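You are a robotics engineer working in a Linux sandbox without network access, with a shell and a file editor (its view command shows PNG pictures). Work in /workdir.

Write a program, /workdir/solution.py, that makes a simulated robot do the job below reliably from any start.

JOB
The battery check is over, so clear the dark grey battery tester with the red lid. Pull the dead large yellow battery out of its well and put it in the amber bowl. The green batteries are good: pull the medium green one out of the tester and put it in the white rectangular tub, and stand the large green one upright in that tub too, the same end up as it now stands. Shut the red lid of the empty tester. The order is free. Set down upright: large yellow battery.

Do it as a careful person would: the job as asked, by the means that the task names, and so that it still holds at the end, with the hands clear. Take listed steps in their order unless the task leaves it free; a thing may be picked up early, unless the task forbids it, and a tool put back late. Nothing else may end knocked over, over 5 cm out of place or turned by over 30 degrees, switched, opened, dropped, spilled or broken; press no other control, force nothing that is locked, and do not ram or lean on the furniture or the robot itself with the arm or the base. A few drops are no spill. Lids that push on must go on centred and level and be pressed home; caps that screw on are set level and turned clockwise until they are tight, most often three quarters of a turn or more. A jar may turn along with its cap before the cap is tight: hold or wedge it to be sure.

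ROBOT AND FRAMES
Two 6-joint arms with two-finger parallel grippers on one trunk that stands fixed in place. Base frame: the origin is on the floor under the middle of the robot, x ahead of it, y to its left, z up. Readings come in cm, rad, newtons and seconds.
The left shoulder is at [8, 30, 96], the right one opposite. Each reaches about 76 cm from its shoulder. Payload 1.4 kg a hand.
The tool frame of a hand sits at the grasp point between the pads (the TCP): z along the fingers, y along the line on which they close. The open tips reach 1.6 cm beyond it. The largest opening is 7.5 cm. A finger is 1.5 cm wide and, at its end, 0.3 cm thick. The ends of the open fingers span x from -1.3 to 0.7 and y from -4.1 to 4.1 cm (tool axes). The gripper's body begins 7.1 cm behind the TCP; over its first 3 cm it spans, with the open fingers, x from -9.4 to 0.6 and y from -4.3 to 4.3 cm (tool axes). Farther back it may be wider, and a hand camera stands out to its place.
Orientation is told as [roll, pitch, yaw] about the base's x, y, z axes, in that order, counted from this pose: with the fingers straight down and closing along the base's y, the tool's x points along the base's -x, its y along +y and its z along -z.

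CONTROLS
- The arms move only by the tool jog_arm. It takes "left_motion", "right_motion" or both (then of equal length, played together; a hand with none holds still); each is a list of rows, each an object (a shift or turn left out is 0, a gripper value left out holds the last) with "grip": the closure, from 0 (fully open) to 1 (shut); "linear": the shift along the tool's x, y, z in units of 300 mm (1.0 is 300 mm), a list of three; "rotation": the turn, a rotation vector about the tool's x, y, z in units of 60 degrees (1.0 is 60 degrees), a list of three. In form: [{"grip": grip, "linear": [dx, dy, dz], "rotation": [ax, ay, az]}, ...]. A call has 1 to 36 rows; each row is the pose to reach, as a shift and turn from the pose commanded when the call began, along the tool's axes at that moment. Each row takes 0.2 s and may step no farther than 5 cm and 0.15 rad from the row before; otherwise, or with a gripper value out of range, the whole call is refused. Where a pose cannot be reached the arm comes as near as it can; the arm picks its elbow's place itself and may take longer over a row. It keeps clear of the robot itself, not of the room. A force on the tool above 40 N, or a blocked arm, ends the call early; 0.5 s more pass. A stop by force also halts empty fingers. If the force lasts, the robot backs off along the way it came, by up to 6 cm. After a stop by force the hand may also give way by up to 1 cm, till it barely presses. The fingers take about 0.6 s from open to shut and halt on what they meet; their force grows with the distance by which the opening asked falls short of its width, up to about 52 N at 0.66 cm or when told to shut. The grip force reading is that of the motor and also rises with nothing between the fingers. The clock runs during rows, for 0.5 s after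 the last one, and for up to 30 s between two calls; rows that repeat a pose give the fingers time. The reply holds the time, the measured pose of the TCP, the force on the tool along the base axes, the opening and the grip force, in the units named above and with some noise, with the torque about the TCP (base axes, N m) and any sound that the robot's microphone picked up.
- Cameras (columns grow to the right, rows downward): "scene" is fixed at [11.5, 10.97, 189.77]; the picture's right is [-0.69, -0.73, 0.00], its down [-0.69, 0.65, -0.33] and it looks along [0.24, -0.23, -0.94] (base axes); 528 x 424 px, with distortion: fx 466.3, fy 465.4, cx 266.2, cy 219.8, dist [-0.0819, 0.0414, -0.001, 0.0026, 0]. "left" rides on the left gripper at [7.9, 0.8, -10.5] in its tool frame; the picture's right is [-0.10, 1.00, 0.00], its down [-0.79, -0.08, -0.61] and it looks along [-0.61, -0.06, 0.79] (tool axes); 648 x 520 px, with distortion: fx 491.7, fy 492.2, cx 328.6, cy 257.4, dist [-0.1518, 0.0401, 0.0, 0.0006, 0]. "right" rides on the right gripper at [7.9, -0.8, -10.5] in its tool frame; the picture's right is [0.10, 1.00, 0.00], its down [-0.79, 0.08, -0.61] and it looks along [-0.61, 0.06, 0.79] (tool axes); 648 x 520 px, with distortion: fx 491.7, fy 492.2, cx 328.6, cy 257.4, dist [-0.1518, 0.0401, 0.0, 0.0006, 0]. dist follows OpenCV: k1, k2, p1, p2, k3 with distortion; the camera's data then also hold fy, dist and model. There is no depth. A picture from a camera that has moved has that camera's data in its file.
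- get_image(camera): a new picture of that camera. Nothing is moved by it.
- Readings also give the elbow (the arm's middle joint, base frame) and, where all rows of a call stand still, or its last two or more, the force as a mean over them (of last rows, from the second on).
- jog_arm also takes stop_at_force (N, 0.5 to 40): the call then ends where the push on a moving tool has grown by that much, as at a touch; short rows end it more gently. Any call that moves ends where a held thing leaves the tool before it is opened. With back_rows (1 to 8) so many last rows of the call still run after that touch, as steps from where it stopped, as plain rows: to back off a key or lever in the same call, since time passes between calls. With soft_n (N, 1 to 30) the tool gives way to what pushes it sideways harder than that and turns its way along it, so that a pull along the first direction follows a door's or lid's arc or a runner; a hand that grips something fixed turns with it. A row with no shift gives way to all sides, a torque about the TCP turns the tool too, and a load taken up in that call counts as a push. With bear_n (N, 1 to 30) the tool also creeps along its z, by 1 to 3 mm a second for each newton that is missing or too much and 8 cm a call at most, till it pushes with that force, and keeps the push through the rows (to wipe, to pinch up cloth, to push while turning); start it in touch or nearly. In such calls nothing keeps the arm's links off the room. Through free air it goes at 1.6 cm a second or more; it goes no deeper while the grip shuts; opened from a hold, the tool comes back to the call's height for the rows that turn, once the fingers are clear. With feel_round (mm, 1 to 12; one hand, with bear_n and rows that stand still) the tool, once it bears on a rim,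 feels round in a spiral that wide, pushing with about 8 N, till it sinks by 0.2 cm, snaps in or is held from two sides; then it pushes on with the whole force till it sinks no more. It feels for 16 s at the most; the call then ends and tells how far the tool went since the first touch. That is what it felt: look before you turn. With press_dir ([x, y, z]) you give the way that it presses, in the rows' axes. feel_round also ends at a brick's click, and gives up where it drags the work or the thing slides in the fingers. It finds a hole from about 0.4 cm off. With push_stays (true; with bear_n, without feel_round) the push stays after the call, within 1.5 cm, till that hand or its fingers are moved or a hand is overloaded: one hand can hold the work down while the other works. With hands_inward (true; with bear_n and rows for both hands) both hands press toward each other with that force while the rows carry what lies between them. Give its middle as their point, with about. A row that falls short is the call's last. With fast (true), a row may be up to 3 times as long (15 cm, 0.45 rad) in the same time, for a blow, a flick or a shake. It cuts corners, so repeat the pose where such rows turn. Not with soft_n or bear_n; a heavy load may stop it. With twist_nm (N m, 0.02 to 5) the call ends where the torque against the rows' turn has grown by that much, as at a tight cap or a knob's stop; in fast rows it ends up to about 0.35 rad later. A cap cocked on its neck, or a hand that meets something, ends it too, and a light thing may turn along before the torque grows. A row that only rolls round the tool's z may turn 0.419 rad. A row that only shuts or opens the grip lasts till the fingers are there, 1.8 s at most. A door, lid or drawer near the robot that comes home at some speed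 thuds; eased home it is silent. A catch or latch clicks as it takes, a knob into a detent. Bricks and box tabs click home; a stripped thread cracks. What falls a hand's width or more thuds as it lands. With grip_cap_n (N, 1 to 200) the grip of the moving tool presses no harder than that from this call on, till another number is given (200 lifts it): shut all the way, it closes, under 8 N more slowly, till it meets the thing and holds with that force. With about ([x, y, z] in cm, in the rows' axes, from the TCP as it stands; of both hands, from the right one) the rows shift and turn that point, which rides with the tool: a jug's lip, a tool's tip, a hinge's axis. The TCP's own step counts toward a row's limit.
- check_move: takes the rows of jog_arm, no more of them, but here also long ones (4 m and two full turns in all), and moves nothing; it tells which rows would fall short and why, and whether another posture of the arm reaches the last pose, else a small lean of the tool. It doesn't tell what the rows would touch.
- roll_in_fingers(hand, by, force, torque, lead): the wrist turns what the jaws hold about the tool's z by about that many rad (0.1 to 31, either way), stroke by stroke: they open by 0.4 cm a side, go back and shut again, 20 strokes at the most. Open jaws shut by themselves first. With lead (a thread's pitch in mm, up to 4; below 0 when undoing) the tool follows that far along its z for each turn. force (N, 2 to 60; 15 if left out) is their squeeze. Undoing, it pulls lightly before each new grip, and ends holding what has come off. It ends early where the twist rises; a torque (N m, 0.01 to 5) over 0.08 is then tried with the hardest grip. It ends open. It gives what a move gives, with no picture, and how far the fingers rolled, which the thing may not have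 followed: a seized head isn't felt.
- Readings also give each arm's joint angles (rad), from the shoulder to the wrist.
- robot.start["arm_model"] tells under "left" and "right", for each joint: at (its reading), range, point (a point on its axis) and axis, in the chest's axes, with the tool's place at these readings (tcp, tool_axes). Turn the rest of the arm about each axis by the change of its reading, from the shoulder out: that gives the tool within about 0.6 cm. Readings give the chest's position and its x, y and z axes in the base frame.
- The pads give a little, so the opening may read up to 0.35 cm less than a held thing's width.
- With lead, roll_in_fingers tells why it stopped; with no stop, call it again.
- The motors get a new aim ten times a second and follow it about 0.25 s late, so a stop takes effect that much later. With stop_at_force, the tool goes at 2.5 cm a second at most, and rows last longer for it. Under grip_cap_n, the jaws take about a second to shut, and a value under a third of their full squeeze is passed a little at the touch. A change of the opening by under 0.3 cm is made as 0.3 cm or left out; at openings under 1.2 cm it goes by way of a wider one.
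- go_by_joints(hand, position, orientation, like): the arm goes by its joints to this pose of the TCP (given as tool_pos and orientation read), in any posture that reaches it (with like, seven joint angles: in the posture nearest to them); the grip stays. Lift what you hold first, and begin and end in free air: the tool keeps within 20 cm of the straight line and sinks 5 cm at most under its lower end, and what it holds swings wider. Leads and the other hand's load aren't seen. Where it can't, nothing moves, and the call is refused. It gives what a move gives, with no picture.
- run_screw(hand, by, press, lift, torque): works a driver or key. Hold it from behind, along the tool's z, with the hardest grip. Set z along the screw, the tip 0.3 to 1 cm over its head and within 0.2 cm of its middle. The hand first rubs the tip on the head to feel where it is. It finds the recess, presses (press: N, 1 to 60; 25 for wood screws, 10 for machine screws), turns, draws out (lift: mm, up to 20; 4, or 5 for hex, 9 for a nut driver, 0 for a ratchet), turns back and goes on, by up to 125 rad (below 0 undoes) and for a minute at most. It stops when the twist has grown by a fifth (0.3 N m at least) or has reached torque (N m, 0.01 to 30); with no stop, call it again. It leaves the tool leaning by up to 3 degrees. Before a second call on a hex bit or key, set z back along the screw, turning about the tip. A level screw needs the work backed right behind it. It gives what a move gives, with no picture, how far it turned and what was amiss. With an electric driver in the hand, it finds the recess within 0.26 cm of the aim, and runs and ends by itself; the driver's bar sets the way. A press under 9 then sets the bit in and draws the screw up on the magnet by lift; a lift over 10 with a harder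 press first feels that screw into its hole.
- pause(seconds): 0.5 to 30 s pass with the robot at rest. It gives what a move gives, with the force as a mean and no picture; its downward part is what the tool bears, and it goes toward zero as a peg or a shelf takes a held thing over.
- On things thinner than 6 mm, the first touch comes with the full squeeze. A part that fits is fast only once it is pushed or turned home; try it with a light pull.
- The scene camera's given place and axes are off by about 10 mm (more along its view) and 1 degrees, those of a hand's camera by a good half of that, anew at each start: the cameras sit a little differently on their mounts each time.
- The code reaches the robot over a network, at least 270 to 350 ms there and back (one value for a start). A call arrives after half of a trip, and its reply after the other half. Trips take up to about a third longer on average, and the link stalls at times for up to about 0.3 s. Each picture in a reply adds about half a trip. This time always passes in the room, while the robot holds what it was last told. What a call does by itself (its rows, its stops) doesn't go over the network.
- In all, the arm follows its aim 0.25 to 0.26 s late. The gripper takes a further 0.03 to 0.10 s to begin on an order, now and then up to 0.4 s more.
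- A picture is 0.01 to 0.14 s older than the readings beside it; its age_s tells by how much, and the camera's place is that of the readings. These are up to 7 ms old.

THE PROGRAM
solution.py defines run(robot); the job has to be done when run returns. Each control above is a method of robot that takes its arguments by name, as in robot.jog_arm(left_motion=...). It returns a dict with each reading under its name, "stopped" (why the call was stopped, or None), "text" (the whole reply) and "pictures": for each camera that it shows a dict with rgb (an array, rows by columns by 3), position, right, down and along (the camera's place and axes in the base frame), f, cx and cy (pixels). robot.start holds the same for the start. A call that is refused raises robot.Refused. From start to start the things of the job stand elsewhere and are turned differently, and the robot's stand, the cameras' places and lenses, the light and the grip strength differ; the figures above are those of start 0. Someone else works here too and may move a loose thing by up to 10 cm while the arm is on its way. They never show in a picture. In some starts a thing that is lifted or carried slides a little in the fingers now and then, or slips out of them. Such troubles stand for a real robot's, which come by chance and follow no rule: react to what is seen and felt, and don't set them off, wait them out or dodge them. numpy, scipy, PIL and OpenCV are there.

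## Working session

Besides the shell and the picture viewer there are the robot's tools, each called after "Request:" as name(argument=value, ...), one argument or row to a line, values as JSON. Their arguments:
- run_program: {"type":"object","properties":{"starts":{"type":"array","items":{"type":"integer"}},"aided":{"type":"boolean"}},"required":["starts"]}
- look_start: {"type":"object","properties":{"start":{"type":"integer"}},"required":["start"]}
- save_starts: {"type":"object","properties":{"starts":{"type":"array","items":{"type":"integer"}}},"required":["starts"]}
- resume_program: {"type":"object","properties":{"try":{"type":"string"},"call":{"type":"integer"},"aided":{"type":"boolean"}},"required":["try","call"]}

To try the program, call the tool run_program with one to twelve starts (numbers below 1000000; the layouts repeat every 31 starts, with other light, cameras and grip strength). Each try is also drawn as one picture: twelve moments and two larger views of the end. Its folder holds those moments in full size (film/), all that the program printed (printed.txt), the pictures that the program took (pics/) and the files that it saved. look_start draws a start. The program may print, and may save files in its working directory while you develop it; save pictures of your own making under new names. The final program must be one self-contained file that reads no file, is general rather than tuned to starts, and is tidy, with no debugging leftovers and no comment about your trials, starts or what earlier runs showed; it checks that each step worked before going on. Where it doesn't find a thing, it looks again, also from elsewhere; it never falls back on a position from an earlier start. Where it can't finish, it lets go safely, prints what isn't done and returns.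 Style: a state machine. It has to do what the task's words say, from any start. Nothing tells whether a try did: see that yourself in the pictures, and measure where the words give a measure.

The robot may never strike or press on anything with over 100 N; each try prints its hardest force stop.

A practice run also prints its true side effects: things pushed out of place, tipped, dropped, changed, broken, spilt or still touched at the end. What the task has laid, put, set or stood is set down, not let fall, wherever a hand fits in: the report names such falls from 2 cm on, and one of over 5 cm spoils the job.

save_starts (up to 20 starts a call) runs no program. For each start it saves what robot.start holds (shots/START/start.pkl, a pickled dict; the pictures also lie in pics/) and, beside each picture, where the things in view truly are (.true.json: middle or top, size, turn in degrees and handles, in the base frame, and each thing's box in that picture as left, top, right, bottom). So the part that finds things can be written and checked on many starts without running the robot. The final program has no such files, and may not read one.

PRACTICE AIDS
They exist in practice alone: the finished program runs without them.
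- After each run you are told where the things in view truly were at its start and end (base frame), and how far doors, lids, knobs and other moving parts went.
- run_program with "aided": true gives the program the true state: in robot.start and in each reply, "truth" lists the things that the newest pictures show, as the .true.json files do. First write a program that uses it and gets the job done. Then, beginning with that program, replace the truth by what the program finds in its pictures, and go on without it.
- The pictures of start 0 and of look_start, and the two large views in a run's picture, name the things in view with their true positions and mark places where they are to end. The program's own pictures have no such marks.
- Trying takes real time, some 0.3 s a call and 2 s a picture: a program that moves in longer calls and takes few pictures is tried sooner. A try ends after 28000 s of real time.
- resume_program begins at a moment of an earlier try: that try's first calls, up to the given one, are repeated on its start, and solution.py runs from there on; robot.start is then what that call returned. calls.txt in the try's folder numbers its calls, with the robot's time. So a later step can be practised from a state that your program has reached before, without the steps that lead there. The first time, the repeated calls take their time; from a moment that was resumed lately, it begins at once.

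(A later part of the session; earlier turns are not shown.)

```bash
cd /workdir && ls && wc -l src/* && cat src/10_geometry.py src/20_arm.py
```

```text
__pycache__
dev
hm.py
mk.sh
mont.py
ov.py
pics
runs
shots
solution.py
src
start0
summ.py
v
zoom.py
   115 src/10_geometry.py
   240 src/20_arm.py
   306 src/30_vision.py
   303 src/40_things.py
   315 src/50_scene.py
   304 src/60_plan.py
   458 src/70_job.py
  2041 total
"""Clear the battery tester: sort the three batteries and shut the lid.

The scene camera maps the counter. The hand cameras find the batteries, guide the
grasps and check every step. Lengths are in cm, angles in rad, all in the base frame.
"""
from collections import Counter, namedtuple
from contextlib import suppress
from copy import copy
from itertools import product

import cv2
import numpy as np
from scipy.ndimage import map_coordinates
from scipy.optimize import least_squares
from scipy.spatial.transform import Rotation

UP = np.array([0.0, 0.0, 1.0])
FINGERS_DOWN = np.diag([-1.0, 1.0, -1.0])
COUNTER = 91.4
FULL_OPENING = 7.5
DEG = np.pi / 180


class Setback(Exception):
    """A step did not work as planned."""


# ---------------------------------------------------------------- geometry

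def rot(vector):
    return cv2.Rodrigues(np.array(vector, float))[0]


def rotvec(matrix):
    return Rotation.from_matrix(matrix).as_rotvec()


def norm(vector):
    return np.linalg.norm(vector, axis=-1)


def unit(vector):
    return vector / (norm(vector)[..., None] + 1e-12)


def wrap(angle):
    return (angle + np.pi) % (2 * np.pi) - np.pi


def heading(yaw):
    return np.array([np.cos(yaw), np.sin(yaw), 0.0])


def bearing(vector):
    return np.arctan2(vector[1], vector[0])


def between(start, end):
    """The shortest turn, as a rotation vector, from one direction to another."""
    normal = np.cross(start, end)
    return unit(normal) * np.arctan2(norm(normal), start @ end)


def without(vector, direction):
    return vector - (vector @ direction) * direction


def tool_axes(yaw, tilt):
    """Axes of a tool whose fingers lean by tilt from straight down toward the heading yaw."""
    return rot(yaw * UP) @ rot([0, -tilt, 0]) @ FINGERS_DOWN


def ahead(axes):
    """The level direction in which the fingers of a tool point."""
    return heading(bearing(axes[:, 2]))


class Pose(namedtuple("Pose", "p R")):
    """A place and its axes."""

    def __matmul__(self, other):
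        return Pose(self.p + self.R @ other.p, self.R @ other.R)

    def inverse(self):
        return Pose(-self.R.T @ self.p, self.R.T)

    def outer(self, points):
        return np.asarray(points, float) @ self.R.T + self.p

    def inner(self, points):
        return (np.asarray(points, float) - self.p) @ self.R

    def shifted(self, by):
        return Pose(self.p + by, self.R)

    def turned(self, by, pivot):
        turn = rot(by)
        return Pose(pivot + turn @ (self.p - pivot), turn @ self.R)

    def toward(self, other, share):
        return Pose(self.p + share * (other.p - self.p), self.R @ rot(share * rotvec(self.R.T @ other.R)))

    def steps_to(self, other, shift, turn):
        """Evenly spaced poses up to the other one, less than this shift and this turn apart."""
        count = 1 + int(max(norm(other.p - self.p) / shift, norm(rotvec(self.R.T @ other.R)) / turn))
        return [self.toward(other, step / count) for step in range(1, count + 1)]


ORIGIN = Pose(np.zeros(3), np.eye(3))


def level(place, yaw=0.0):
    return Pose(np.array(place, float), rot(yaw * UP))


# ---------------------------------------------------------------- arms

class Arm:
    """Kinematics of one arm, built from the robot's own arm model."""

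    def __init__(self, model, chest):
        real = norm(np.array(model["axis"])) > 0.5
        self.at = np.array(model["at"])[real]
        self.range = np.array(model["range"])[real]
        self.points = np.array(model["point"])[real] + chest
        self.axes = unit(np.array(model["axis"])[real])
        self.tool = Pose(np.array(model["tcp"]) + chest, rot(rotvec(np.array(model["tool_axes"]).T)))
        base, shoulder, elbow, forearm, hand, roll = self.points
        wrist = hand + self.axes[4] * ((roll - hand) @ self.axes[4])
        self.base, self.wrist = base, self.tool.inner(wrist)
        self.shoulder = norm((shoulder - base)[:2]), shoulder[2]
        self.links = norm(np.diff([shoulder, elbow, forearm, wrist], axis=0))
        self.zero = self.angles(self.tool)[0]
        self.signs = np.array([np.sign(wrap(self.angles(self.forward(self.at + step))[0] - self.zero) @ step)
                               for step in 0.01 * np.eye(6)])

    def angles(self, pose):
        upper, fore, last = self.links
        wrist = pose.outer(self.wrist)
        swing = bearing(wrist - self.base)
        out, fingers = heading(swing), pose.R[:, 2]
        pitch = np.arctan2(fingers[2], fingers @ out)
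        side = np.arcsin(np.clip(fingers[1] * out[0] - fingers[0] * out[1], -1, 1))
        far = (wrist - self.base) @ out - self.shoulder[0] - last * np.cos(pitch)
        high = wrist[2] - self.shoulder[1] - last * np.sin(pitch)
        span = np.hypot(far, high)
        bend = np.arccos(np.clip((span ** 2 - upper ** 2 - fore ** 2) / (2 * upper * fore), -1, 1))
        lift = np.arctan2(high, far) + np.arctan2(fore * np.sin(bend), upper + fore * np.cos(bend))
        across = np.cos(pitch) * UP - np.sin(pitch) * out
        roll = np.arctan2(across @ pose.R[:, 1], -across @ pose.R[:, 0])
        return np.array([swing, lift, bend, pitch - lift + bend, side, roll]), upper + fore - span

    def inverse(self, pose):
        """Joint angles for a pose, and the reach that is left over."""
        angles, spare = self.angles(pose)
        return self.at + self.signs * wrap(angles - self.zero), spare

    def forearm(self, pose):
        """Points from the elbow to the wrist."""
        swing, lift, bend = self.angles(pose)[0][:3]
        elbow = np.r_[self.base[:2], self.shoulder[1]] + self.shoulder[0] * heading(swing)
        elbow += self.links[0] * (np.cos(lift) * heading(swing) + np.sin(lift) * UP)
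        joint = elbow + self.links[1] * (np.cos(lift - bend) * heading(swing) + np.sin(lift - bend) * UP)
        return np.vstack([np.linspace(elbow, joint, 7), pose.outer(self.wrist)])

    def chain(self, joints):
        """How each link has moved from where the model has it."""
        links = [ORIGIN]
        for point, axis, turn in zip(self.points, self.axes, joints - self.at):
            links.append(links[-1] @ ORIGIN.turned(axis * turn, point))
        return links[1:]

    def forward(self, joints):
        return self.chain(joints)[-1] @ self.tool

    def skeleton(self, joints):
        return np.array([link.outer(point) for link, point in zip(self.chain(joints), self.points)])


class Hand:
    """One hand. Its poses are true ones: the readings with the measured errors taken out."""

    FRICTION = np.array([0.004, 0.013, 0.008, 0.007, 0.005, 0.005])
    STIFFNESS = np.array([8000, 8000, 8000, 1200, 1200, 1200])
    ERRORS = np.array([0.01, 0.01, 0.01, 0.05, 0.03, 0.05, 2.5, 2.5, 0.4])

    def __init__(self, robot, side):
        self.robot, self.side, self.reply = robot, side, robot.start
        self.arm = Arm(robot.start["arm_model"][side], np.array(robot.start["chest position"]))
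        self.told_mount = self.read_pose().inverse() @ camera_pose(robot.start["pictures"][side])
        self.mount = self.told_mount
        self.offsets, self.shift, self.sag = np.zeros(6), np.zeros(3), np.zeros(6)
        self.calibrated = self.heard_click = False
        self.resync()

    def read_pose(self):
        axes = Rotation.from_euler("xyz", self.reply[self.side + "_orientation"]).as_matrix()
        return Pose(np.array(self.reply[self.side + "_tool_pos"], float), axes @ FINGERS_DOWN)

    def resync(self):
        """Take the pose that is read as the one commanded, as after a call that ended early."""
        self.command = self.read_pose()
        self.joints, self.drag = self.arm.inverse(self.command)[0], np.zeros(6)

    def true(self, joints):
        return self.arm.forward(joints + self.offsets).shifted(self.shift)

    @property
    def pose(self):
        return self.true(self.arm.inverse(self.read_pose())[0])

    @property
    def goal(self):
        return self.true(self.joints)

    @property
    def width(self):
        return self.reply[self.side + "_width"]

    def body(self):
        """Centres and radii of spheres that cover the arm and the hand."""
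        pose = self.pose
        bones = self.arm.skeleton(self.solve(pose)[0] + self.offsets) + self.shift
        bones = np.insert(bones, 5, 1.9 * bones[4] - 0.9 * pose.outer(self.arm.wrist), 0)
        spheres = [(point, 4.6) for ends in zip(bones, bones[1:]) for point in np.linspace(*ends, 7)]
        return spheres + [(pose.outer(sphere[:3]), sphere[3] + 0.6) for sphere in hand_spheres(self.width)]

    def solve(self, pose):
        """Joint readings for a pose, and how far inside the arm's range it lies (cm)."""
        joints, spare = self.arm.inverse(pose.shifted(-self.shift))
        joints = joints - self.offsets
        room = min((joints - self.arm.range[:, 0]).min(), (self.arm.range[:, 1] - joints).min())
        return joints, min(spare, 20 * room)

    def margin(self, *poses):
        return min(self.solve(pose)[1] for pose in poses)

    def radial(self, point):
        return bearing(point - self.arm.base)

    def distance(self, point):
        return norm((point - self.arm.base)[:2])

    def within_reach(self, pose):
        """The pose, as far as is needed tilted forward if it is steep, else drawn toward the arm's base."""
        out, options = heading(self.radial(pose.p)), [pose]
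        while self.margin(pose) < 1 and len(options) < 20:
            steep = pose.R[:, 2] @ out < 0.6
            pose = pose.turned(3 * DEG * np.cross(out, UP), pose.p) if steep else pose.shifted(-out)
            options.append(pose)
        return options[np.argmax([self.margin(option) - 0.03 * count for count, option in enumerate(options)])]

    def play(self, path, opening=None):
        """Run through joint goals, leading each by the friction that it has to overcome."""
        aims = [self.command]
        for joints in path:
            self.drag = np.clip(self.drag + joints - self.joints, -self.FRICTION, self.FRICTION)
            self.joints = joints
            led = np.clip(joints + self.sag + self.drag, *(self.arm.range + [0.03, -0.03]).T)
            aims += aims[-1].steps_to(self.arm.forward(led), 4.7, 0.14)
        grip = {} if opening is None else {"grip": 1 - opening / FULL_OPENING}
        for first in range(1, len(aims), 36):
            steps = [self.command.inverse() @ aim for aim in aims[first:first + 36]]
            rows = [{"linear": list(step.p / 30), "rotation": list(rotvec(step.R) / (60 * DEG)), **grip}
                    for step in steps]
            try:
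                self.reply = self.robot.jog_arm(**{self.side + "_motion": rows})
            except self.robot.Refused as refusal:
                self.resync()
                raise Setback(f"a move was refused: {refusal}")
            self.command = aims[first + len(rows) - 1]
            self.heard_click |= "click" in self.reply["text"]
            if self.reply["stopped"] or "out of reach" in self.reply["text"]:
                self.resync()
                raise Setback(f"the {self.side} arm stopped: {self.reply['stopped'] or 'out of reach'}")

    def move(self, *poses, pace=2.0, opening=None):
        """Go in straight lines through the poses, by pace cm a row."""
        way = [self.goal]
        for pose in poses:
            way += way[-1].steps_to(pose, pace, 0.04 * pace)
        if self.margin(way[-1]) < 0 or self.margin(*way[1:]) < -2:
            raise Setback(f"a pose is beyond the {self.side} arm")
        self.play([self.solve(pose)[0] for pose in way[1:]], opening)

    def swing(self, pose, opening=None, pace=2.5):
        """Go to a pose by the joints, in free air."""
        joints, start = self.solve(pose)[0], self.goal
        rows = int(2 + max(norm(pose.p - start.p) / pace, np.abs(joints - self.joints).max() / 0.06,
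                           norm(rotvec(start.R.T @ pose.R)) / 0.08))
        self.play(list(np.linspace(self.joints, joints, rows + 1)[1:]), opening)

    def settle(self, within=0.15):
        """Take out what friction and load leave between the goal and the pose. Gives whether the way was free."""
        before = self.sag
        for _ in range(4):
            if norm(self.pose.p - self.goal.p) < within:
                break
            lead = self.drag + 0.8 * (self.joints - self.arm.inverse(self.read_pose())[0])
            self.drag = np.clip(lead, -self.FRICTION, self.FRICTION)
            self.sag = np.clip(self.sag + lead - self.drag, -0.06, 0.06)
            self.play([self.joints])
        free = norm(self.pose.p - self.goal.p) < 0.7
        self.sag = self.sag if free else before
        return free

    def grip(self, opening):
        self.play([self.joints] * 3, opening)

    def touch_down(self, most):
        """Go down in short steps until the hand no longer follows. Gives whether it met something."""
        for _ in range(int(most / 0.7)):
            high = self.pose.p[2]
            self.move(self.goal.shifted(-0.7 * UP), pace=0.35)
            if high - self.pose.p[2] < 0.25 and self.pose.p[2] - self.goal.p[2] > 0.9:
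                return True
        return False

    def press(self, force):
        """Come down softly on what is just below, bear on it with this force and ease off. Gives whether it was met.

        Each joint is led by what it will yield, so that the fingertips do not slide.
        The robot may end a hard push early, which does no harm.
        """
        start, rest = self.goal, self.joints
        levers = np.array([self.true(rest + step).p[2] - start.p[2] for step in 1e-4 * np.eye(6)]) / 1e-4
        yields = levers / self.STIFFNESS
        light = 3 / (levers @ yields)
        self.play([rest - now * yields for now in np.linspace(0, light, 7)[1:]])
        met = self.pose.p[2] > start.p[2] - 2.2
        if met:
            rows = len(self.goal.steps_to(self.true(rest - force * yields), 4.2, 0.125))
            rising = np.linspace(light, force, 1 + rows)
            with suppress(Setback):
                self.play([rest - now * yields for now in np.r_[rising[1:], force, rising[::-1]]])
        return met

    def look(self):
        picture = self.robot.get_image(camera=self.side)["pictures"][self.side]
        joints = self.arm.inverse(camera_pose(picture) @ self.told_mount.inverse())[0]
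        return HandView(picture, self, joints)

    def calibrate(self, view, seen, known):
        """Find the errors of the readings from a thing that was seen at one pose and stands at another."""
        from_tool = view.tool.inverse() @ seen

        def misfit(errors):
            now = self.arm.forward(view.joints + errors[:6]).shifted(errors[6:]) @ from_tool
            return np.r_[(now.p - known.p) / 0.1, rotvec(now.R @ known.R.T) / [0.005, 0.005, 0.03],
                         errors / self.ERRORS]

        errors = least_squares(misfit, np.zeros(9)).x
        self.offsets, self.shift, self.calibrated = errors[:6], errors[6:], True
```

```bash
cd /workdir && cat src/30_vision.py src/40_things.py
```

```text
# ---------------------------------------------------------------- pictures

LABEL_TINTS = {"green": (-2.2, 2.2, 0.0), "yellow": (-1.2, 2.7, -1.5)}


def camera_pose(picture):
    axes = np.c_[picture["right"], picture["down"], picture["along"]]
    return Pose(np.array(picture["position"], float), rot(rotvec(axes)))


def ramp(value, low, high):
    return np.clip((value - low) / (high - low), 0, 1)


def sample(image, pixels):
    return map_coordinates(image, [pixels[..., 1], pixels[..., 0]], order=1, mode="nearest")


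class View:
    """A picture with its camera's pose and a map for each colour that is looked for."""

    def __init__(self, picture, camera=None, blur=0.6):
        self.picture, self.camera = picture, camera or camera_pose(picture)
        self.focal = np.array([picture["f"], picture.get("fy", picture["f"])])
        self.centre = np.array([picture["cx"], picture["cy"]])
        self.dist = np.array(picture.get("dist", np.zeros(5)), float)
        self.image = image = cv2.GaussianBlur(picture["rgb"].astype(np.float32), (0, 0), blur)
        self.hidden, self.screens = np.zeros(image.shape[:2], bool), []
        r, g, b = np.moveaxis(image / (image.max(2, keepdims=True) + 12), 2, 0)
        light, cast = np.log(image.mean(2) + 8) / 1.2, max(np.median(g - r), -0.06)
        self.maps = {
            "red": ramp(r - g - 0.6 * np.abs(g - b), 0.1, 0.36),
            "orange": ramp(r - b, 0.3, 0.5) * ramp(r - g, 0.1, 0.2) * ramp(g - b, 0.03, 0.1),
            "yellow": ramp(np.minimum(r, g) - b - 0.8 * np.maximum(np.abs(r - g) - 0.2, 0), 0.15, 0.5),
            "green": ramp(g - r - cast - 1.5 * np.maximum(b - g, 0), 0.08, 0.3),
            "pale": light,
            "dark": -light,
            "bare": light,
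        }

    def label_view(self, colour, distance):
        """This view with a map for labels that far away, in which their print is filled in."""
        size = 2 * int(0.4 * self.focal[0] / distance) + 1
        disc = cv2.getStructuringElement(cv2.MORPH_ELLIPSE, (size, size))
        tint = self.image @ np.float32(LABEL_TINTS[colour]) / (cv2.GaussianBlur(self.image.max(2), (0, 0), 10) + 12)
        view = copy(self)
        view.maps = {**self.maps, colour: 0.55 * np.tanh(cv2.morphologyEx(tint, cv2.MORPH_CLOSE, disc) / 0.45)}
        return view

    def project(self, points):
        local = self.camera.inner(points)
        depth = np.maximum(local[..., 2], 0.1)
        x, y = local[..., 0] / depth, local[..., 1] / depth
        k1, k2, p1, p2, k3 = self.dist
        r2 = np.minimum(x * x + y * y, 1.5)
        gain = 1 + r2 * (k1 + r2 * (k2 + r2 * k3))
        return self.centre + self.focal * np.stack([x * (gain + 2 * p1 * y) + p2 * (r2 + 2 * x * x),
                                                    y * (gain + 2 * p2 * x) + p1 * (r2 + 2 * y * y)], -1)

    def on_plane(self, pixel, height):
        """The point at that height which the pixel shows, or None if it looks over the plane."""
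        flat = ((np.array(pixel, float) - self.centre) / self.focal).reshape(1, 1, 2)
        ray = self.camera.R @ np.r_[cv2.undistortPoints(flat, np.eye(3), self.dist).ravel(), 1]
        length = (height - self.camera.p[2]) / (ray[2] or 1e-9)
        return self.camera.p + length * ray if 0 < length < 200 else None

    def shows(self, pixels):
        size = np.array(self.hidden.shape[::-1])
        column, row = np.moveaxis(np.clip(pixels, 0, size - 1).astype(int), -1, 0)
        return ((pixels > 2) & (pixels < size - 3)).all(-1) & ~self.hidden[row, column]

    def screened(self, points):
        """Which of these points lie behind one of the things listed as screens."""
        behind = np.zeros(len(points), bool)
        for model, pose in self.screens:
            eye = pose.inner(self.camera.p)
            for part in model.parts:
                length = part.hit(eye, pose.inner(points) - eye)
                behind |= (length > 0) & (length < 1)
        return behind

    def sees(self, points):
        return self.shows(self.project(points)) & ~self.screened(points)


class HandView(View):
    """A picture from a hand camera, in which the gripper hides a part."""

    def __init__(self, picture, hand, joints):
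        super().__init__(picture, blur=0.9)
        self.hand, self.joints, self.width = hand, joints, hand.width
        self.place()

    def place(self):
        """Set the camera's pose and the gripper's mask from the hand's present calibration."""
        self.tool = self.hand.true(self.joints)
        self.camera = self.tool @ self.hand.mount
        mask = np.zeros(self.hidden.shape, np.uint8)
        for corners in Fingers(self.width).faces():
            rim = np.vstack([np.linspace(a, b, 6) for a, b in zip(corners, np.roll(corners, -1, 0))])
            cv2.fillPoly(mask, [self.project(self.tool.outer(rim)).astype(np.int32)], 1)
        self.hidden = cv2.dilate(mask, np.ones((7, 7), np.uint8)) > 0


# ---------------------------------------------------------------- shapes

class Box:
    def __init__(self, colour, low, high, pose=ORIGIN):
        self.colour, self.ends, self.pose = colour, np.array([low, high], float), pose

    def hit(self, eye, rays):
        rays = rays @ self.pose.R
        along = (self.ends - self.pose.inner(eye))[:, None] / np.where(np.abs(rays) < 1e-9, 1e-9, rays)
        enter, leave = along.min(0).max(1), along.max(0).min(1)
        return np.where(enter <= leave, enter, np.inf)

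    def edges(self, eye):
        points, ways = [], []
        for axis, way in enumerate(np.eye(3)):
            low, high = self.ends[:, axis]
            steps = np.linspace(low, high, max(2, int((high - low) / 0.4) + 1))[1:-1]
            for picks in ((0, 0), (0, 1), (1, 0), (1, 1)):
                corner = self.ends[np.roll((0,) + picks, axis), range(3)] * (1 - way)
                points.append(corner + steps[:, None] * way)
                ways.append(np.tile(way, (len(steps), 1)))
        return self.pose.outer(np.vstack(points)), np.vstack(ways) @ self.pose.R.T


class Cylinder:
    def __init__(self, colour, radius, low, high, centre=(0, 0)):
        self.colour, self.radius, self.ends, self.centre = colour, radius, (low, high), np.r_[centre, 0.0]

    def hit(self, eye, rays):
        eye = eye - self.centre
        a, b = (rays[:, :2] ** 2).sum(1) + 1e-12, rays[:, :2] @ eye[:2]
        square = b * b - a * (eye[:2] @ eye[:2] - self.radius ** 2)
        half = np.sqrt(np.maximum(square, 0))
        caps = (np.array(self.ends) - eye[2])[:, None] / np.where(np.abs(rays[:, 2]) < 1e-9, 1e-9, rays[:, 2])
        enter, leave = np.maximum((-b - half) / a, caps.min(0)), np.minimum((half - b) / a, caps.max(0))
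        return np.where((square > 0) & (enter <= leave), enter, np.inf)

    def edges(self, eye):
        eye = eye - self.centre
        graze = np.arccos(min(1, self.radius / (norm(eye[:2]) + 1e-9)))
        heights = np.linspace(*self.ends, max(4, int((self.ends[1] - self.ends[0]) / 0.2) + 2))[1:-1]
        angles = bearing(eye) + np.linspace(0, 2 * np.pi, 32, endpoint=False)
        ring = np.c_[np.cos(angles), np.sin(angles), 0 * angles]
        points = [self.radius * heading(bearing(eye) + turn) + heights[:, None] * UP for turn in (-graze, graze)]
        points += [self.radius * ring + end * UP for end in self.ends]
        ways = [np.tile(UP, (2 * len(heights), 1))] + [np.cross(UP, ring)] * 2
        return np.vstack(points) + self.centre, np.vstack(ways)


class Model:
    """Coloured solids. Where two colours meet in a view, the first of them in COLOURS marks the edge.

    A bare part may be lighter or darker than what lies behind it; a plain one only hides things.
    """

    COLOURS = ("red", "yellow", "green", "pale", "dark", "bare", "plain")
    DARK, BARE, PLAIN = 4, 5, 6

    def __init__(self, parts):
        self.parts = parts
        self.ranks = np.array([self.COLOURS.index(part.colour) for part in parts])

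    def cast(self, eye, points):
        """Colour rank and index of the part that each line of sight meets first; past the last if none."""
        lengths = np.array([part.hit(eye, points - eye) for part in self.parts])
        first, met = lengths.argmin(0), np.isfinite(lengths.min(0))
        return np.where(met, self.ranks[first], len(self.COLOURS)), np.where(met, first, len(self.parts))

    def outline(self, eye):
        """Points on the edges seen from eye, the way out of their colour, and that colour's rank."""
        edges = [part.edges(eye) for part in self.parts]
        points = np.vstack([edge[0] for edge in edges])
        owner = np.repeat(range(len(edges)), [len(edge[0]) for edge in edges])
        normals = unit(np.cross(np.vstack([edge[1] for edge in edges]), points - eye))
        (a, part_a), (b, part_b) = self.cast(eye, points + 0.01 * normals), self.cast(eye, points - 0.01 * normals)
        first, second = np.minimum(a, b), np.maximum(a, b)
        keep = (a != b) & ((part_a == owner) | (part_b == owner)) & (first < self.PLAIN)
        keep &= (first != self.DARK) | (second != self.PLAIN)
        return points[keep], (normals * np.where(a < b, -1, 1)[:, None])[keep], first[keep]


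class Fingers:
    """The outline of the two fingers as the hand's own camera sees it, in the tool frame."""

    CORNERS = np.array([[-5.26, 0, -5.0], [-0.66, 0, 1.57], [0.63, 0, 1.6], [0.63, 0.27, 1.6],
                        [0.66, 0.74, -1.11], [0.68, 2.55, -5.5], [0.68, 2.6, -7.5], [0.68, 0, -7.5]])
    POINTS_PER_EDGE = (16, 3, 2, 8, 10)

    def __init__(self, width):
        self.sides = [(self.CORNERS + [0, width / 2, 0]) * [1, side, 1] for side in (-1, 1)]

    def faces(self):
        palm = np.array([[0.6, -6, -5.9], [0.6, 6, -5.9], [0.6, 6, -10], [0.6, -6, -10]])
        return self.sides + [corners[[0, 1, 2, 7]] for corners in self.sides] + [palm]

    def outline(self, eye):
        points, normals = [], []
        for side, corners in zip((-1, 1), self.sides):
            for a, b, count in zip(corners, corners[1:], self.POINTS_PER_EDGE):
                points.append(np.linspace(a, b, 2 * count + 1)[1::2])
                normals.append(side * unit(np.cross(b - a, points[-1] - eye)))
        points = np.vstack(points)
        return points, np.vstack(normals), np.full(len(points), Model.DARK)


# ---------------------------------------------------------------- fitting shapes to pictures

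def trace(view, model, pose):
    """The model's outline in the picture: its points, their pixels, outward normals and colour ranks."""
    points, normals, ranks = model.outline(pose.inner(view.camera.p))
    pixels = view.project(pose.outer(points))
    return points, pixels, unit(view.project(pose.outer(points + 0.05 * normals)) - pixels), ranks


def find_edges(view, model, pose, reach):
    """Look across the outline for the edges. Gives points, edge pixels, normals and edge strengths."""
    points, pixels, normals, ranks = trace(view, model, pose)
    seen = view.sees(pose.outer(points))
    points, pixels, normals, ranks = points[seen], pixels[seen], normals[seen], ranks[seen]
    steps = np.arange(-reach - 1, reach + 1.01, 0.5)
    profile = np.zeros((len(points), len(steps)))
    for rank in set(ranks):
        own = ranks == rank
        profile[own] = sample(view.maps[Model.COLOURS[rank]], pixels[own, None] + steps[:, None] * normals[own, None])
    fall, steps = profile[:, :-4] - profile[:, 4:], steps[2:-2]
    fall[ranks == Model.BARE] = 2 * np.abs(fall[ranks == Model.BARE])
    best = np.clip((fall * np.exp(-0.5 * (steps / reach) ** 2)).argmax(1), 1, len(steps) - 2)
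    before, peak, after = (fall[range(len(best)), best + k] for k in (-1, 0, 1))
    offset = steps[best] + 0.25 * np.clip((before - after) / np.minimum(before - 2 * peak + after, -1e-9), -2, 2)
    strength = ramp(peak, 0.06, 0.25) * np.where(ranks > 2, 0.6, 1)
    return points, pixels + offset[:, None] * normals, normals, strength


def fit(sights, pose, pivot, spread, reaches=(16, 12, 8, 5, 4, 3), start=None):
    """Move a pose until the models lie on their edges in the (view, model) sights.

    The rows of spread are the likely shifts and turns (about pivot). The search begins at
    the place of start, if given. Gives the pose and the share of the outline that was found.
    """
    def moved(amounts):
        twist = amounts @ spread
        return pose.turned(twist[3:], pivot).shifted(twist[:3])

    def gaps(amounts):
        now = moved(amounts)
        return np.concatenate([((view.project(now.outer(points)) - pixels) * normals).sum(1)
                               for (view, _), (points, pixels, normals, _) in zip(sights, edges)])

    amounts, free = np.linalg.pinv(spread[:, :3].T) @ ((start or pose).p - pose.p), np.eye(len(spread))
    for reach in reaches:
        edges = [find_edges(view, model, moved(amounts), reach) for view, model in sights]
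        strength = np.concatenate([edge[3] for edge in edges])
        if len(strength) < 20:
            return pose, 0.0
        for _ in range(3):
            gap = gaps(amounts)
            slope = np.array([gaps(amounts + 1e-3 * step) - gap for step in free]) / 1e-3
            weighted = slope * strength ** 2 / ((reach / 4) ** 2 + gap ** 2)
            amounts = amounts - np.linalg.solve(weighted @ slope.T + free, weighted @ gap + amounts)
    return moved(amounts), np.mean((np.abs(gaps(amounts)) < reaches[-1] / 2) & (strength > 0.15))


def spread_of(shifts, turns, axes=np.eye(3)):
    return np.diag(np.r_[shifts, turns]) @ np.kron(np.eye(2), axes.T)


def slide(view, model, pose, span, cell):
    """The pixel shift, within span, at which the model's outline meets most contrast, and that contrast."""
    points, pixels, normals, ranks = trace(view, model, pose)
    ranks = np.where(view.screened(pose.outer(points)), -1, ranks)
    count = int(span / cell)
    score = np.zeros((2 * count + 1,) * 2)
    for rank in set(ranks) - {-1}:
        image = cv2.GaussianBlur(view.maps[Model.COLOURS[rank]], (0, 0), 0.7 * cell)[::cell, ::cell]
        free = ~view.hidden[::cell, ::cell]
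        image, free = (np.pad(layer, 2 * count + 3) for layer in (image * (0.4 if rank > 2 else 1), free))
        for pixel, normal in zip(pixels[ranks == rank] / cell + count + 3, normals[ranks == rank]):
            ends = np.round([pixel - 1.5 * normal, pixel + 1.5 * normal]).astype(int)
            if ends.min() >= 0 and (ends.max(0) + 2 * count < image.shape[::-1]).all():
                inner, outer = (np.s_[row:row + 2 * count + 1, column:column + 2 * count + 1] for column, row in ends)
                contrast = (image[inner] - image[outer]) * (free[inner] & free[outer])
                score += np.abs(contrast) if rank == Model.BARE else contrast
    row, column = np.unravel_index(score.argmax(), score.shape)
    return (np.array([column, row]) - count) * cell, score.max() / max(len(pixels), 1)


def fit_mount(hand, views):
    """Measure where the hand's camera sits from the outline of the fingers in its pictures."""
< truncated lines 293-303 >
...ad_of([0.6] * 3, [0.012] * 3), (14, 10, 6, 4, 3))
    return tool.inverse() @ hand.told_mount, found


# ---------------------------------------------------------------- the things of the job

class Cell:
    """A battery. Its pose is that of its middle, with z toward the banded end."""

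    def __init__(self, name, colour, radius, length, label, well, home, upright):
        self.name, self.colour, self.radius, self.length = name, colour, radius, length
        self.label, self.well, self.home, self.upright = label, well, home, upright
        self.in_well, self.set_down, self.times_taken = well is not None, False, 0
        self.sure_of_ends = np.inf if self.in_well else 0
        self.pose = self.last_place = None
        self.model = Model(self.parts(np.zeros(3), "bare"))
        self.rims = np.array([radius * heading(angle) + share * length * UP
                              for angle in np.arange(8) * 45 * DEG for share in (-0.5, 0, 0.5)])
        self.core = np.linspace(-UP, UP, 5) * (length / 2 - radius)

    def lose(self, place):
        self.in_well, self.pose, self.last_place, self.sure_of_ends = False, None, place, 0

    def weigh_ends(self, evidence):
        """Add up what the pictures say about which end is which, and turn the pose round if they are against it."""
        if self.sure_of_ends < 2 or evidence < 0:
            self.sure_of_ends += evidence
        if self.sure_of_ends < 0:
            self.pose, self.sure_of_ends = end_for_end(self, self.pose), -self.sure_of_ends

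    def span(self, kind):
        """How far apart the fingers stay in this kind of grasp."""
        return self.length if kind == "ends" else 2 * self.radius

    def is_secure(self, held):
        """Whether the fingertips reach well past the battery's end."""
        return abs(held.inner(1.6 * UP)[2]) < self.length / 2 - 0.8

    def release_opening(self, held):
        return FULL_OPENING if abs(held.R[1, 2]) > 0.7 else 2 * self.radius + 1.8

    def released(self, pose):
        """Where the battery comes to rest when it is let go: one that leans a little rocks onto its end."""
        axis = pose.R[:, 2]
        if abs(axis[2]) < 0.8:
            return pose.turned(between(axis, axis * [1, 1, 0]), pose.p)
        end = np.sign(axis[2]) * axis
        return Pose(pose.p + self.length / 2 * (UP - end), np.eye(3) if axis[2] > 0 else FINGERS_DOWN)

    def height(self, pose):
        """How high the middle is over the floor when the battery rests like this."""
        return self.length / 2 * abs(pose.R[2, 2]) + self.radius * norm(pose.R[:2, 2])

    def parts(self, middle, ends):
        """The label, the band above it and the metal foot."""
        foot, top = middle[2] - self.length / 2, middle[2] + self.length / 2
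        return [Cylinder(self.colour, self.radius, foot + 0.04, foot + self.label, middle[:2]),
                Cylinder(ends, self.radius, foot + self.label, top - 0.15, middle[:2]),
                Cylinder(ends, self.radius - 0.03, foot, foot + 0.04, middle[:2])]


class Tester:
    """The battery tester. Its frame lies on the counter under the lid's hinge, x pointing behind it."""

    NAME, LEAST_SCORE = "tester", 0.5
    HINGE = np.array([0, 0, 7.7])
    MIDDLE = np.array([-3, 0, 5.0])
    LID_OPEN, LID_AJAR = 100 * DEG, 4 * DEG
    BODY = [Box("dark", [-7.89, -5.97, 0], [0.38, 5.97, 1.07]),
            Box("dark", [-7.89, -5.97, 1], [-5.93, 5.97, 2.52]),
            Box("dark", [-0.4, -2.93, 1], [0.4, 2.93, 7.2]),
            Box("pale", [-7.6, -5.21, 2.52], [-5.83, 1.55, 2.54]),
            Cylinder("dark", 2.13, 1, 2.79, (-3, 3.4)),
            Cylinder("dark", 1.68, 1, 3.93, (-3, -0.8)),
            Cylinder("dark", 1.08, 1, 3.8, (-3, -4.09))]

    def __init__(self):
        self.pose, self.lid = None, self.LID_OPEN

    def lid_parts(self, angle):
        pose = Pose(self.HINGE, rot([0, angle, 0]))
        return [Box("red", [-4.56, -5.51, -0.11], [0.29, 5.51, 0.15], pose),
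                Box("red", [-6.17, -1.44, -0.11], [-4.46, 1.44, 0.15], pose)]

    def on_lid(self, angle, far):
        """The point of the lid's middle line that far from the hinge, in the tester's frame."""
        return self.HINGE + far * np.array([-np.cos(angle), 0, np.sin(angle)])

    def model(self, cells, lid=None):
        held = [part for cell in cells if cell.in_well for part in cell.parts(cell.well, "plain")]
        return Model(self.BODY + self.lid_parts(self.lid if lid is None else lid) + held)

    def blocks(self):
        """Back, front, half width and height of the base, the wells and the lid."""
        tab = self.on_lid(self.lid, 6.2)
        return [(0.4, -7.9, 6, 2.5), (0.4, -5.1, 5.5, 3.9), (max(0.4, tab[0]), min(-0.4, tab[0]), 5.5, tab[2] + 0.2)]

    def depth(self, points):
        """How far inside the base the points lie, seen from above."""
        return ([4.15, 6] - np.abs(self.pose.inner(points)[..., :2] + [3.75, 0])).min(-1)


class Tub:
    """The white rectangular tub, with its long side along x."""

    NAME, LEAST_SCORE = "tub", 0.47
    HALF = np.array([10.0, 7.0])
    HEIGHT, FLOOR, WALL = 4.0, 0.4, 0.8
    WALLS = Model([Box("plain", [-10, -7, 0], [10, -6.7, 4]), Box("plain", [-10, 6.7, 0], [10, 7, 4]),
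                   Box("plain", [-10, -7, 0], [-9.7, 7, 4]), Box("plain", [9.7, -7, 0], [10, 7, 4])])

    def __init__(self):
        self.pose = None

    def spots(self):
        return self.pose.outer([[x, y, self.FLOOR] for x in (-5.5, -4, -2, 0, 2, 4, 5.5) for y in (-2.5, 0, 2.5)])

    def depth(self, points):
        """How far inside the rim the points lie, seen from above."""
        return (self.HALF - np.abs(self.pose.inner(points)[..., :2])).min(-1)


class Bowl:
    """The shallow amber bowl."""

    NAME, LEAST_SCORE = "bowl", 0.55
    RADIUS, HEIGHT, FLOOR, WALL = 9.8, 4.5, 0.7, 2.5

    def __init__(self):
        self.pose = None
        self.rims = np.array([9.2 * heading(angle) + 4 * UP for angle in np.arange(16) * 22.5 * DEG])

    def spots(self):
        ring = [2 * heading(angle) for angle in np.arange(8) * 45 * DEG]
        return self.pose.outer([0 * UP] + ring) + self.FLOOR * UP

    def depth(self, points):
        """How far inside the rim the points lie, seen from above."""
        return self.RADIUS - norm(self.pose.inner(points)[..., :2])


def job_cells():
    return [Cell("large green battery", "green", 1.62, 6.1, 4.8, None, "tub", True),
            Cell("large yellow battery", "yellow", 1.62, 6.1, 4.85, np.array([-3, 3.4, 4.25]), "bowl", True),
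            Cell("medium green battery", "green", 1.27, 5.0, 3.9, np.array([-3, -0.8, 4.8]), "tub", False)]


def sight_tester(view, model, guess, span):
    """Fit the tester in a hand's picture, searching span pixels round the guess."""
    shift, _ = slide(view, model, guess, span, 4)
    turn = view.camera.R @ (np.array([-shift[1], shift[0], 0]) / view.focal[0])
    guess = guess.turned(turn, view.camera.p)
    return fit([(view, model)], guess, guess.outer(Tester.MIDDLE), spread_of([1.5] * 3, [0.08] * 3))


def lid_angle(view, tester, pose):
    """The angle at which the lid's outline meets most red edges."""
    def match(angle):
        _, pixels, normals, ranks = trace(view, tester.model([], angle), pose)
        red = (ranks == 0) & view.shows(pixels)
        inner, outer = (sample(view.maps["red"], pixels[red] + side * normals[red]) for side in (-2.5, 2.5))
        return (inner - outer).sum() / (red.sum() + 20)

    return max(np.arange(0, 101) * DEG, key=match)


def sight_cell(view, cell, guess, shifts, turns, axes=np.eye(3)):
    """Fit a battery in a hand's picture near a guess; shifts and turns (in these axes) tell how near."""
    ray = guess.p - view.camera.p
    pixels_per_cm = view.focal[0] / norm(ray)
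    labels, spread = view.label_view(cell.colour, norm(ray)), spread_of(shifts, turns, axes)
    starts = []
    for scale in (0.86, 0.93, 1, 1.07, 1.15):
        start = guess.shifted((scale - 1) * ray)
        shift, contrast = slide(labels, cell.model, start, 1.5 * pixels_per_cm, max(2, int(pixels_per_cm / 12)))
        starts.append((contrast, start.shifted(view.camera.R[:, :2] @ shift * scale / pixels_per_cm)))
    reaches = np.maximum(3, np.round(pixels_per_cm * np.array([0.4, 0.3, 0.2, 0.14, 0.1])))
    fits = [fit([(labels, cell.model)], guess, guess.p, spread, reaches, start)
            for _, start in sorted(starts, key=lambda pair: pair[0])[-3:]]
    pose, found = max(fits, key=lambda pair: pair[1] - 0.02 * norm((pair[0].p - guess.p) @ axes / shifts) ** 2)
    return pose, found * (label_share(view, cell.model, pose, 0) > 0.2)


def sight_held(view, cell, held):
    """A battery's pose in the tool frame. It may have slid down, or swung round the pads, since it was last seen."""
    guesses = [held.shifted(-far * view.tool.R[2]) for far in (0, 1.4, 2.8)]
    guesses += [held.turned([0, swing * DEG, 0], 0 * UP) for swing in (-20, 20, -40, 40)]
    best, least = held, 0.45
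    for guess in guesses:
        pose, found = sight_cell(view, cell, view.tool @ guess, [0.7, 0.2, 0.7], [0.04, 0.15, 0.04], view.tool.R)
        best, least = view.tool.inverse() @ pose if found > least else best, max(least, found, 0.55)
        if found > 0.65:
            break
    return best


def stands(pose):
    return pose.R[2, 2] > 0.975


def on_end(pose):
    return abs(pose.R[2, 2]) > 0.975


def lies(pose):
    return abs(pose.R[2, 2]) < 0.25


def has_moved(pose, before, far, angle):
    return norm(pose.p - before.p) > far or pose.R[:, 2] @ before.R[:, 2] < np.cos(angle)


def sight_resting(view, cell, guess, doubt):
    """Fit a battery that stands, lies or leans within doubt cm of a guess."""
    turns = [0.02, 0.02, 0] if on_end(guess) else [0.06, 0.06, 0.25] if lies(guess) else [0.2, 0.2, 0.2]
    pose, found = sight_cell(view, cell, guess, [doubt, doubt, 0.35 if lies(guess) else 0.6], turns)
    if on_end(pose):
        pose = Pose(pose.p, np.eye(3) if stands(pose) else FINGERS_DOWN)
    return pose, found


def end_for_end(cell, pose):
    """The pose that leaves the label where it is and has the band at its other end."""
    return pose.turned(np.pi * pose.R[:, 0], pose.outer([0, 0, (cell.label - cell.length) / 2]))


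def plus_mark(view, cell, pose):
    """How clearly the ring beyond the label bears a mark in the label's colour, from 0 to 1."""
    facing = bearing(pose.inner(view.camera.p))
    heights = cell.label - cell.length / 2 + np.linspace(0.35, 0.85, 6)
    points = pose.outer([cell.radius * heading(facing + turn) + height * UP
                         for height, turn in product(heights, np.linspace(-76, 76, 39) * DEG)])
    r, g, b = (sample(layer, view.project(points)) for layer in np.moveaxis(view.image, 2, 0))
    tints, seen = (g - (r if cell.colour == "green" else b)) / (g + 12), view.sees(points)
    marks = [ring[shown] - np.percentile(ring[shown], 70)
             for ring, shown in zip(tints.reshape(6, -1), seen.reshape(6, -1)) if shown.sum() > 6]
    return ramp(np.percentile(np.concatenate(marks), 98.5), 0.07, 0.2) if marks else 0.0


def bare_edges(view, cell, pose):
    """The share of the outline of a battery's band and foot that lies on sharp edges, however faint."""
    points, pixels, normals, ranks = trace(view, cell.model, pose)
    bare = (ranks == Model.BARE) & view.sees(pose.outer(points))
    pixels, normals = pixels[bare, None], normals[bare, None]
    reach = 4.5 + 0.13 * view.focal[0] / norm(pose.p - view.camera.p)
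    across = pixels + np.arange(-reach, reach + 0.1, 0.5)[:, None] * normals
    profile = np.mean([sample(view.maps["pale"], across + along * normals @ [[0, 1], [-1, 0]])
                       for along in np.linspace(-3, 3, 5)], 0)
    slope = profile[:, 6:] - profile[:, :-6]
    sharp = np.abs(slope[:, 6:-6] - (slope[:, :-12] + slope[:, 12:]) / 2).max(1)
    return (ramp(sharp, 0.015, 0.05).sum() + 0.8 * 4) / (len(sharp) + 4)


def end_evidence(view, cell, pose):
    """How much a picture says that a battery has its band where the pose has it, and not at the other end."""
    this, other = (bare_edges(view, cell, way) + 0.5 * plus_mark(view, cell, way)
                   for way in (pose, end_for_end(cell, pose)))
    return this - other


def spot_cell(view, cell, pixel, floor):
    """Fits of a battery to a patch of its colour, the best first. Standing is likeliest, then lying, then leaning."""
    distance = norm(view.on_plane(pixel, floor + cell.radius) - view.camera.p)
    labels, pixels_per_cm = view.label_view(cell.colour, distance), view.focal[0] / distance

    def guess(tilt, yaw):
        pose = Pose(0 * UP, rot(yaw * DEG * UP) @ rot([0, tilt * DEG, 0]))
        to_middle = (cell.length - cell.label) / 2 * pose.R[:, 2]
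        label = view.on_plane(pixel, floor + cell.height(pose) - to_middle[2])
        pose = pose.shifted(label + to_middle)
        shift, contrast = slide(labels, cell.model, pose, 2 * pixels_per_cm, max(2, int(pixels_per_cm / 7)))
        shifted = view.on_plane(pixel + shift, label[2])
        return contrast, pose if shifted is None else pose.shifted(shifted - label)

    groups = [[guess(0, 0), guess(180, 0)], [guess(90, yaw) for yaw in range(0, 360, 20)],
              [guess(tilt, yaw) for tilt in (30, 55, 125) for yaw in range(0, 360, 30)]]
    sights = [sight_resting(view, cell, pose, 3) for group in groups
              for _, pose in sorted(group, key=lambda pair: pair[0])[-4:]]
    return sorted(sights, key=lambda pair: -pair[1] - 0.16 * on_end(pair[0]) - 0.1 * lies(pair[0]))


def label_share(view, model, pose, if_unseen):
    """How much of a label, the model's first part, shows its colour where the picture should show it."""
    part, eye = model.parts[0], pose.inner(view.camera.p)
    across = np.linspace(-0.8, 0.8, 7) * part.radius
    points = np.stack(np.meshgrid(across, across, np.linspace(*part.ends, 12)[1:-1]), -1).reshape(-1, 3)
    points = points[norm(points[:, :2]) < 0.85 * part.radius] + part.centre
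    pixels = view.project(pose.outer(points))
    seen = view.sees(pose.outer(points)) & (model.cast(eye, points)[1] == 0)
    return np.mean(sample(view.maps[part.colour], pixels[seen]) > 0.35) if seen.sum() > 10 else if_unseen


def blobs(view, colour, size, known):
    """Middle pixel and area of each patch of a colour, the largest first.

    Gaps and patches under size pixels across are ignored, and the known things are left out.
    """
    mask = ((view.maps[colour] > 0.4) & ~view.hidden).astype(np.uint8)
    for thing in known:
        corners = view.project(thing.pose.outer(1.15 * thing.rims)).astype(np.int32)
        cv2.fillConvexPoly(mask, cv2.convexHull(corners), 0)
    mask = cv2.morphologyEx(mask, cv2.MORPH_CLOSE, np.ones((size | 1, size | 1), np.uint8))
    _, _, stats, middles = cv2.connectedComponentsWithStats(mask)
    areas = stats[1:, cv2.CC_STAT_AREA]
    return [(middles[1 + i], areas[i]) for i in np.argsort(-areas) if areas[i] >= size ** 2]
```

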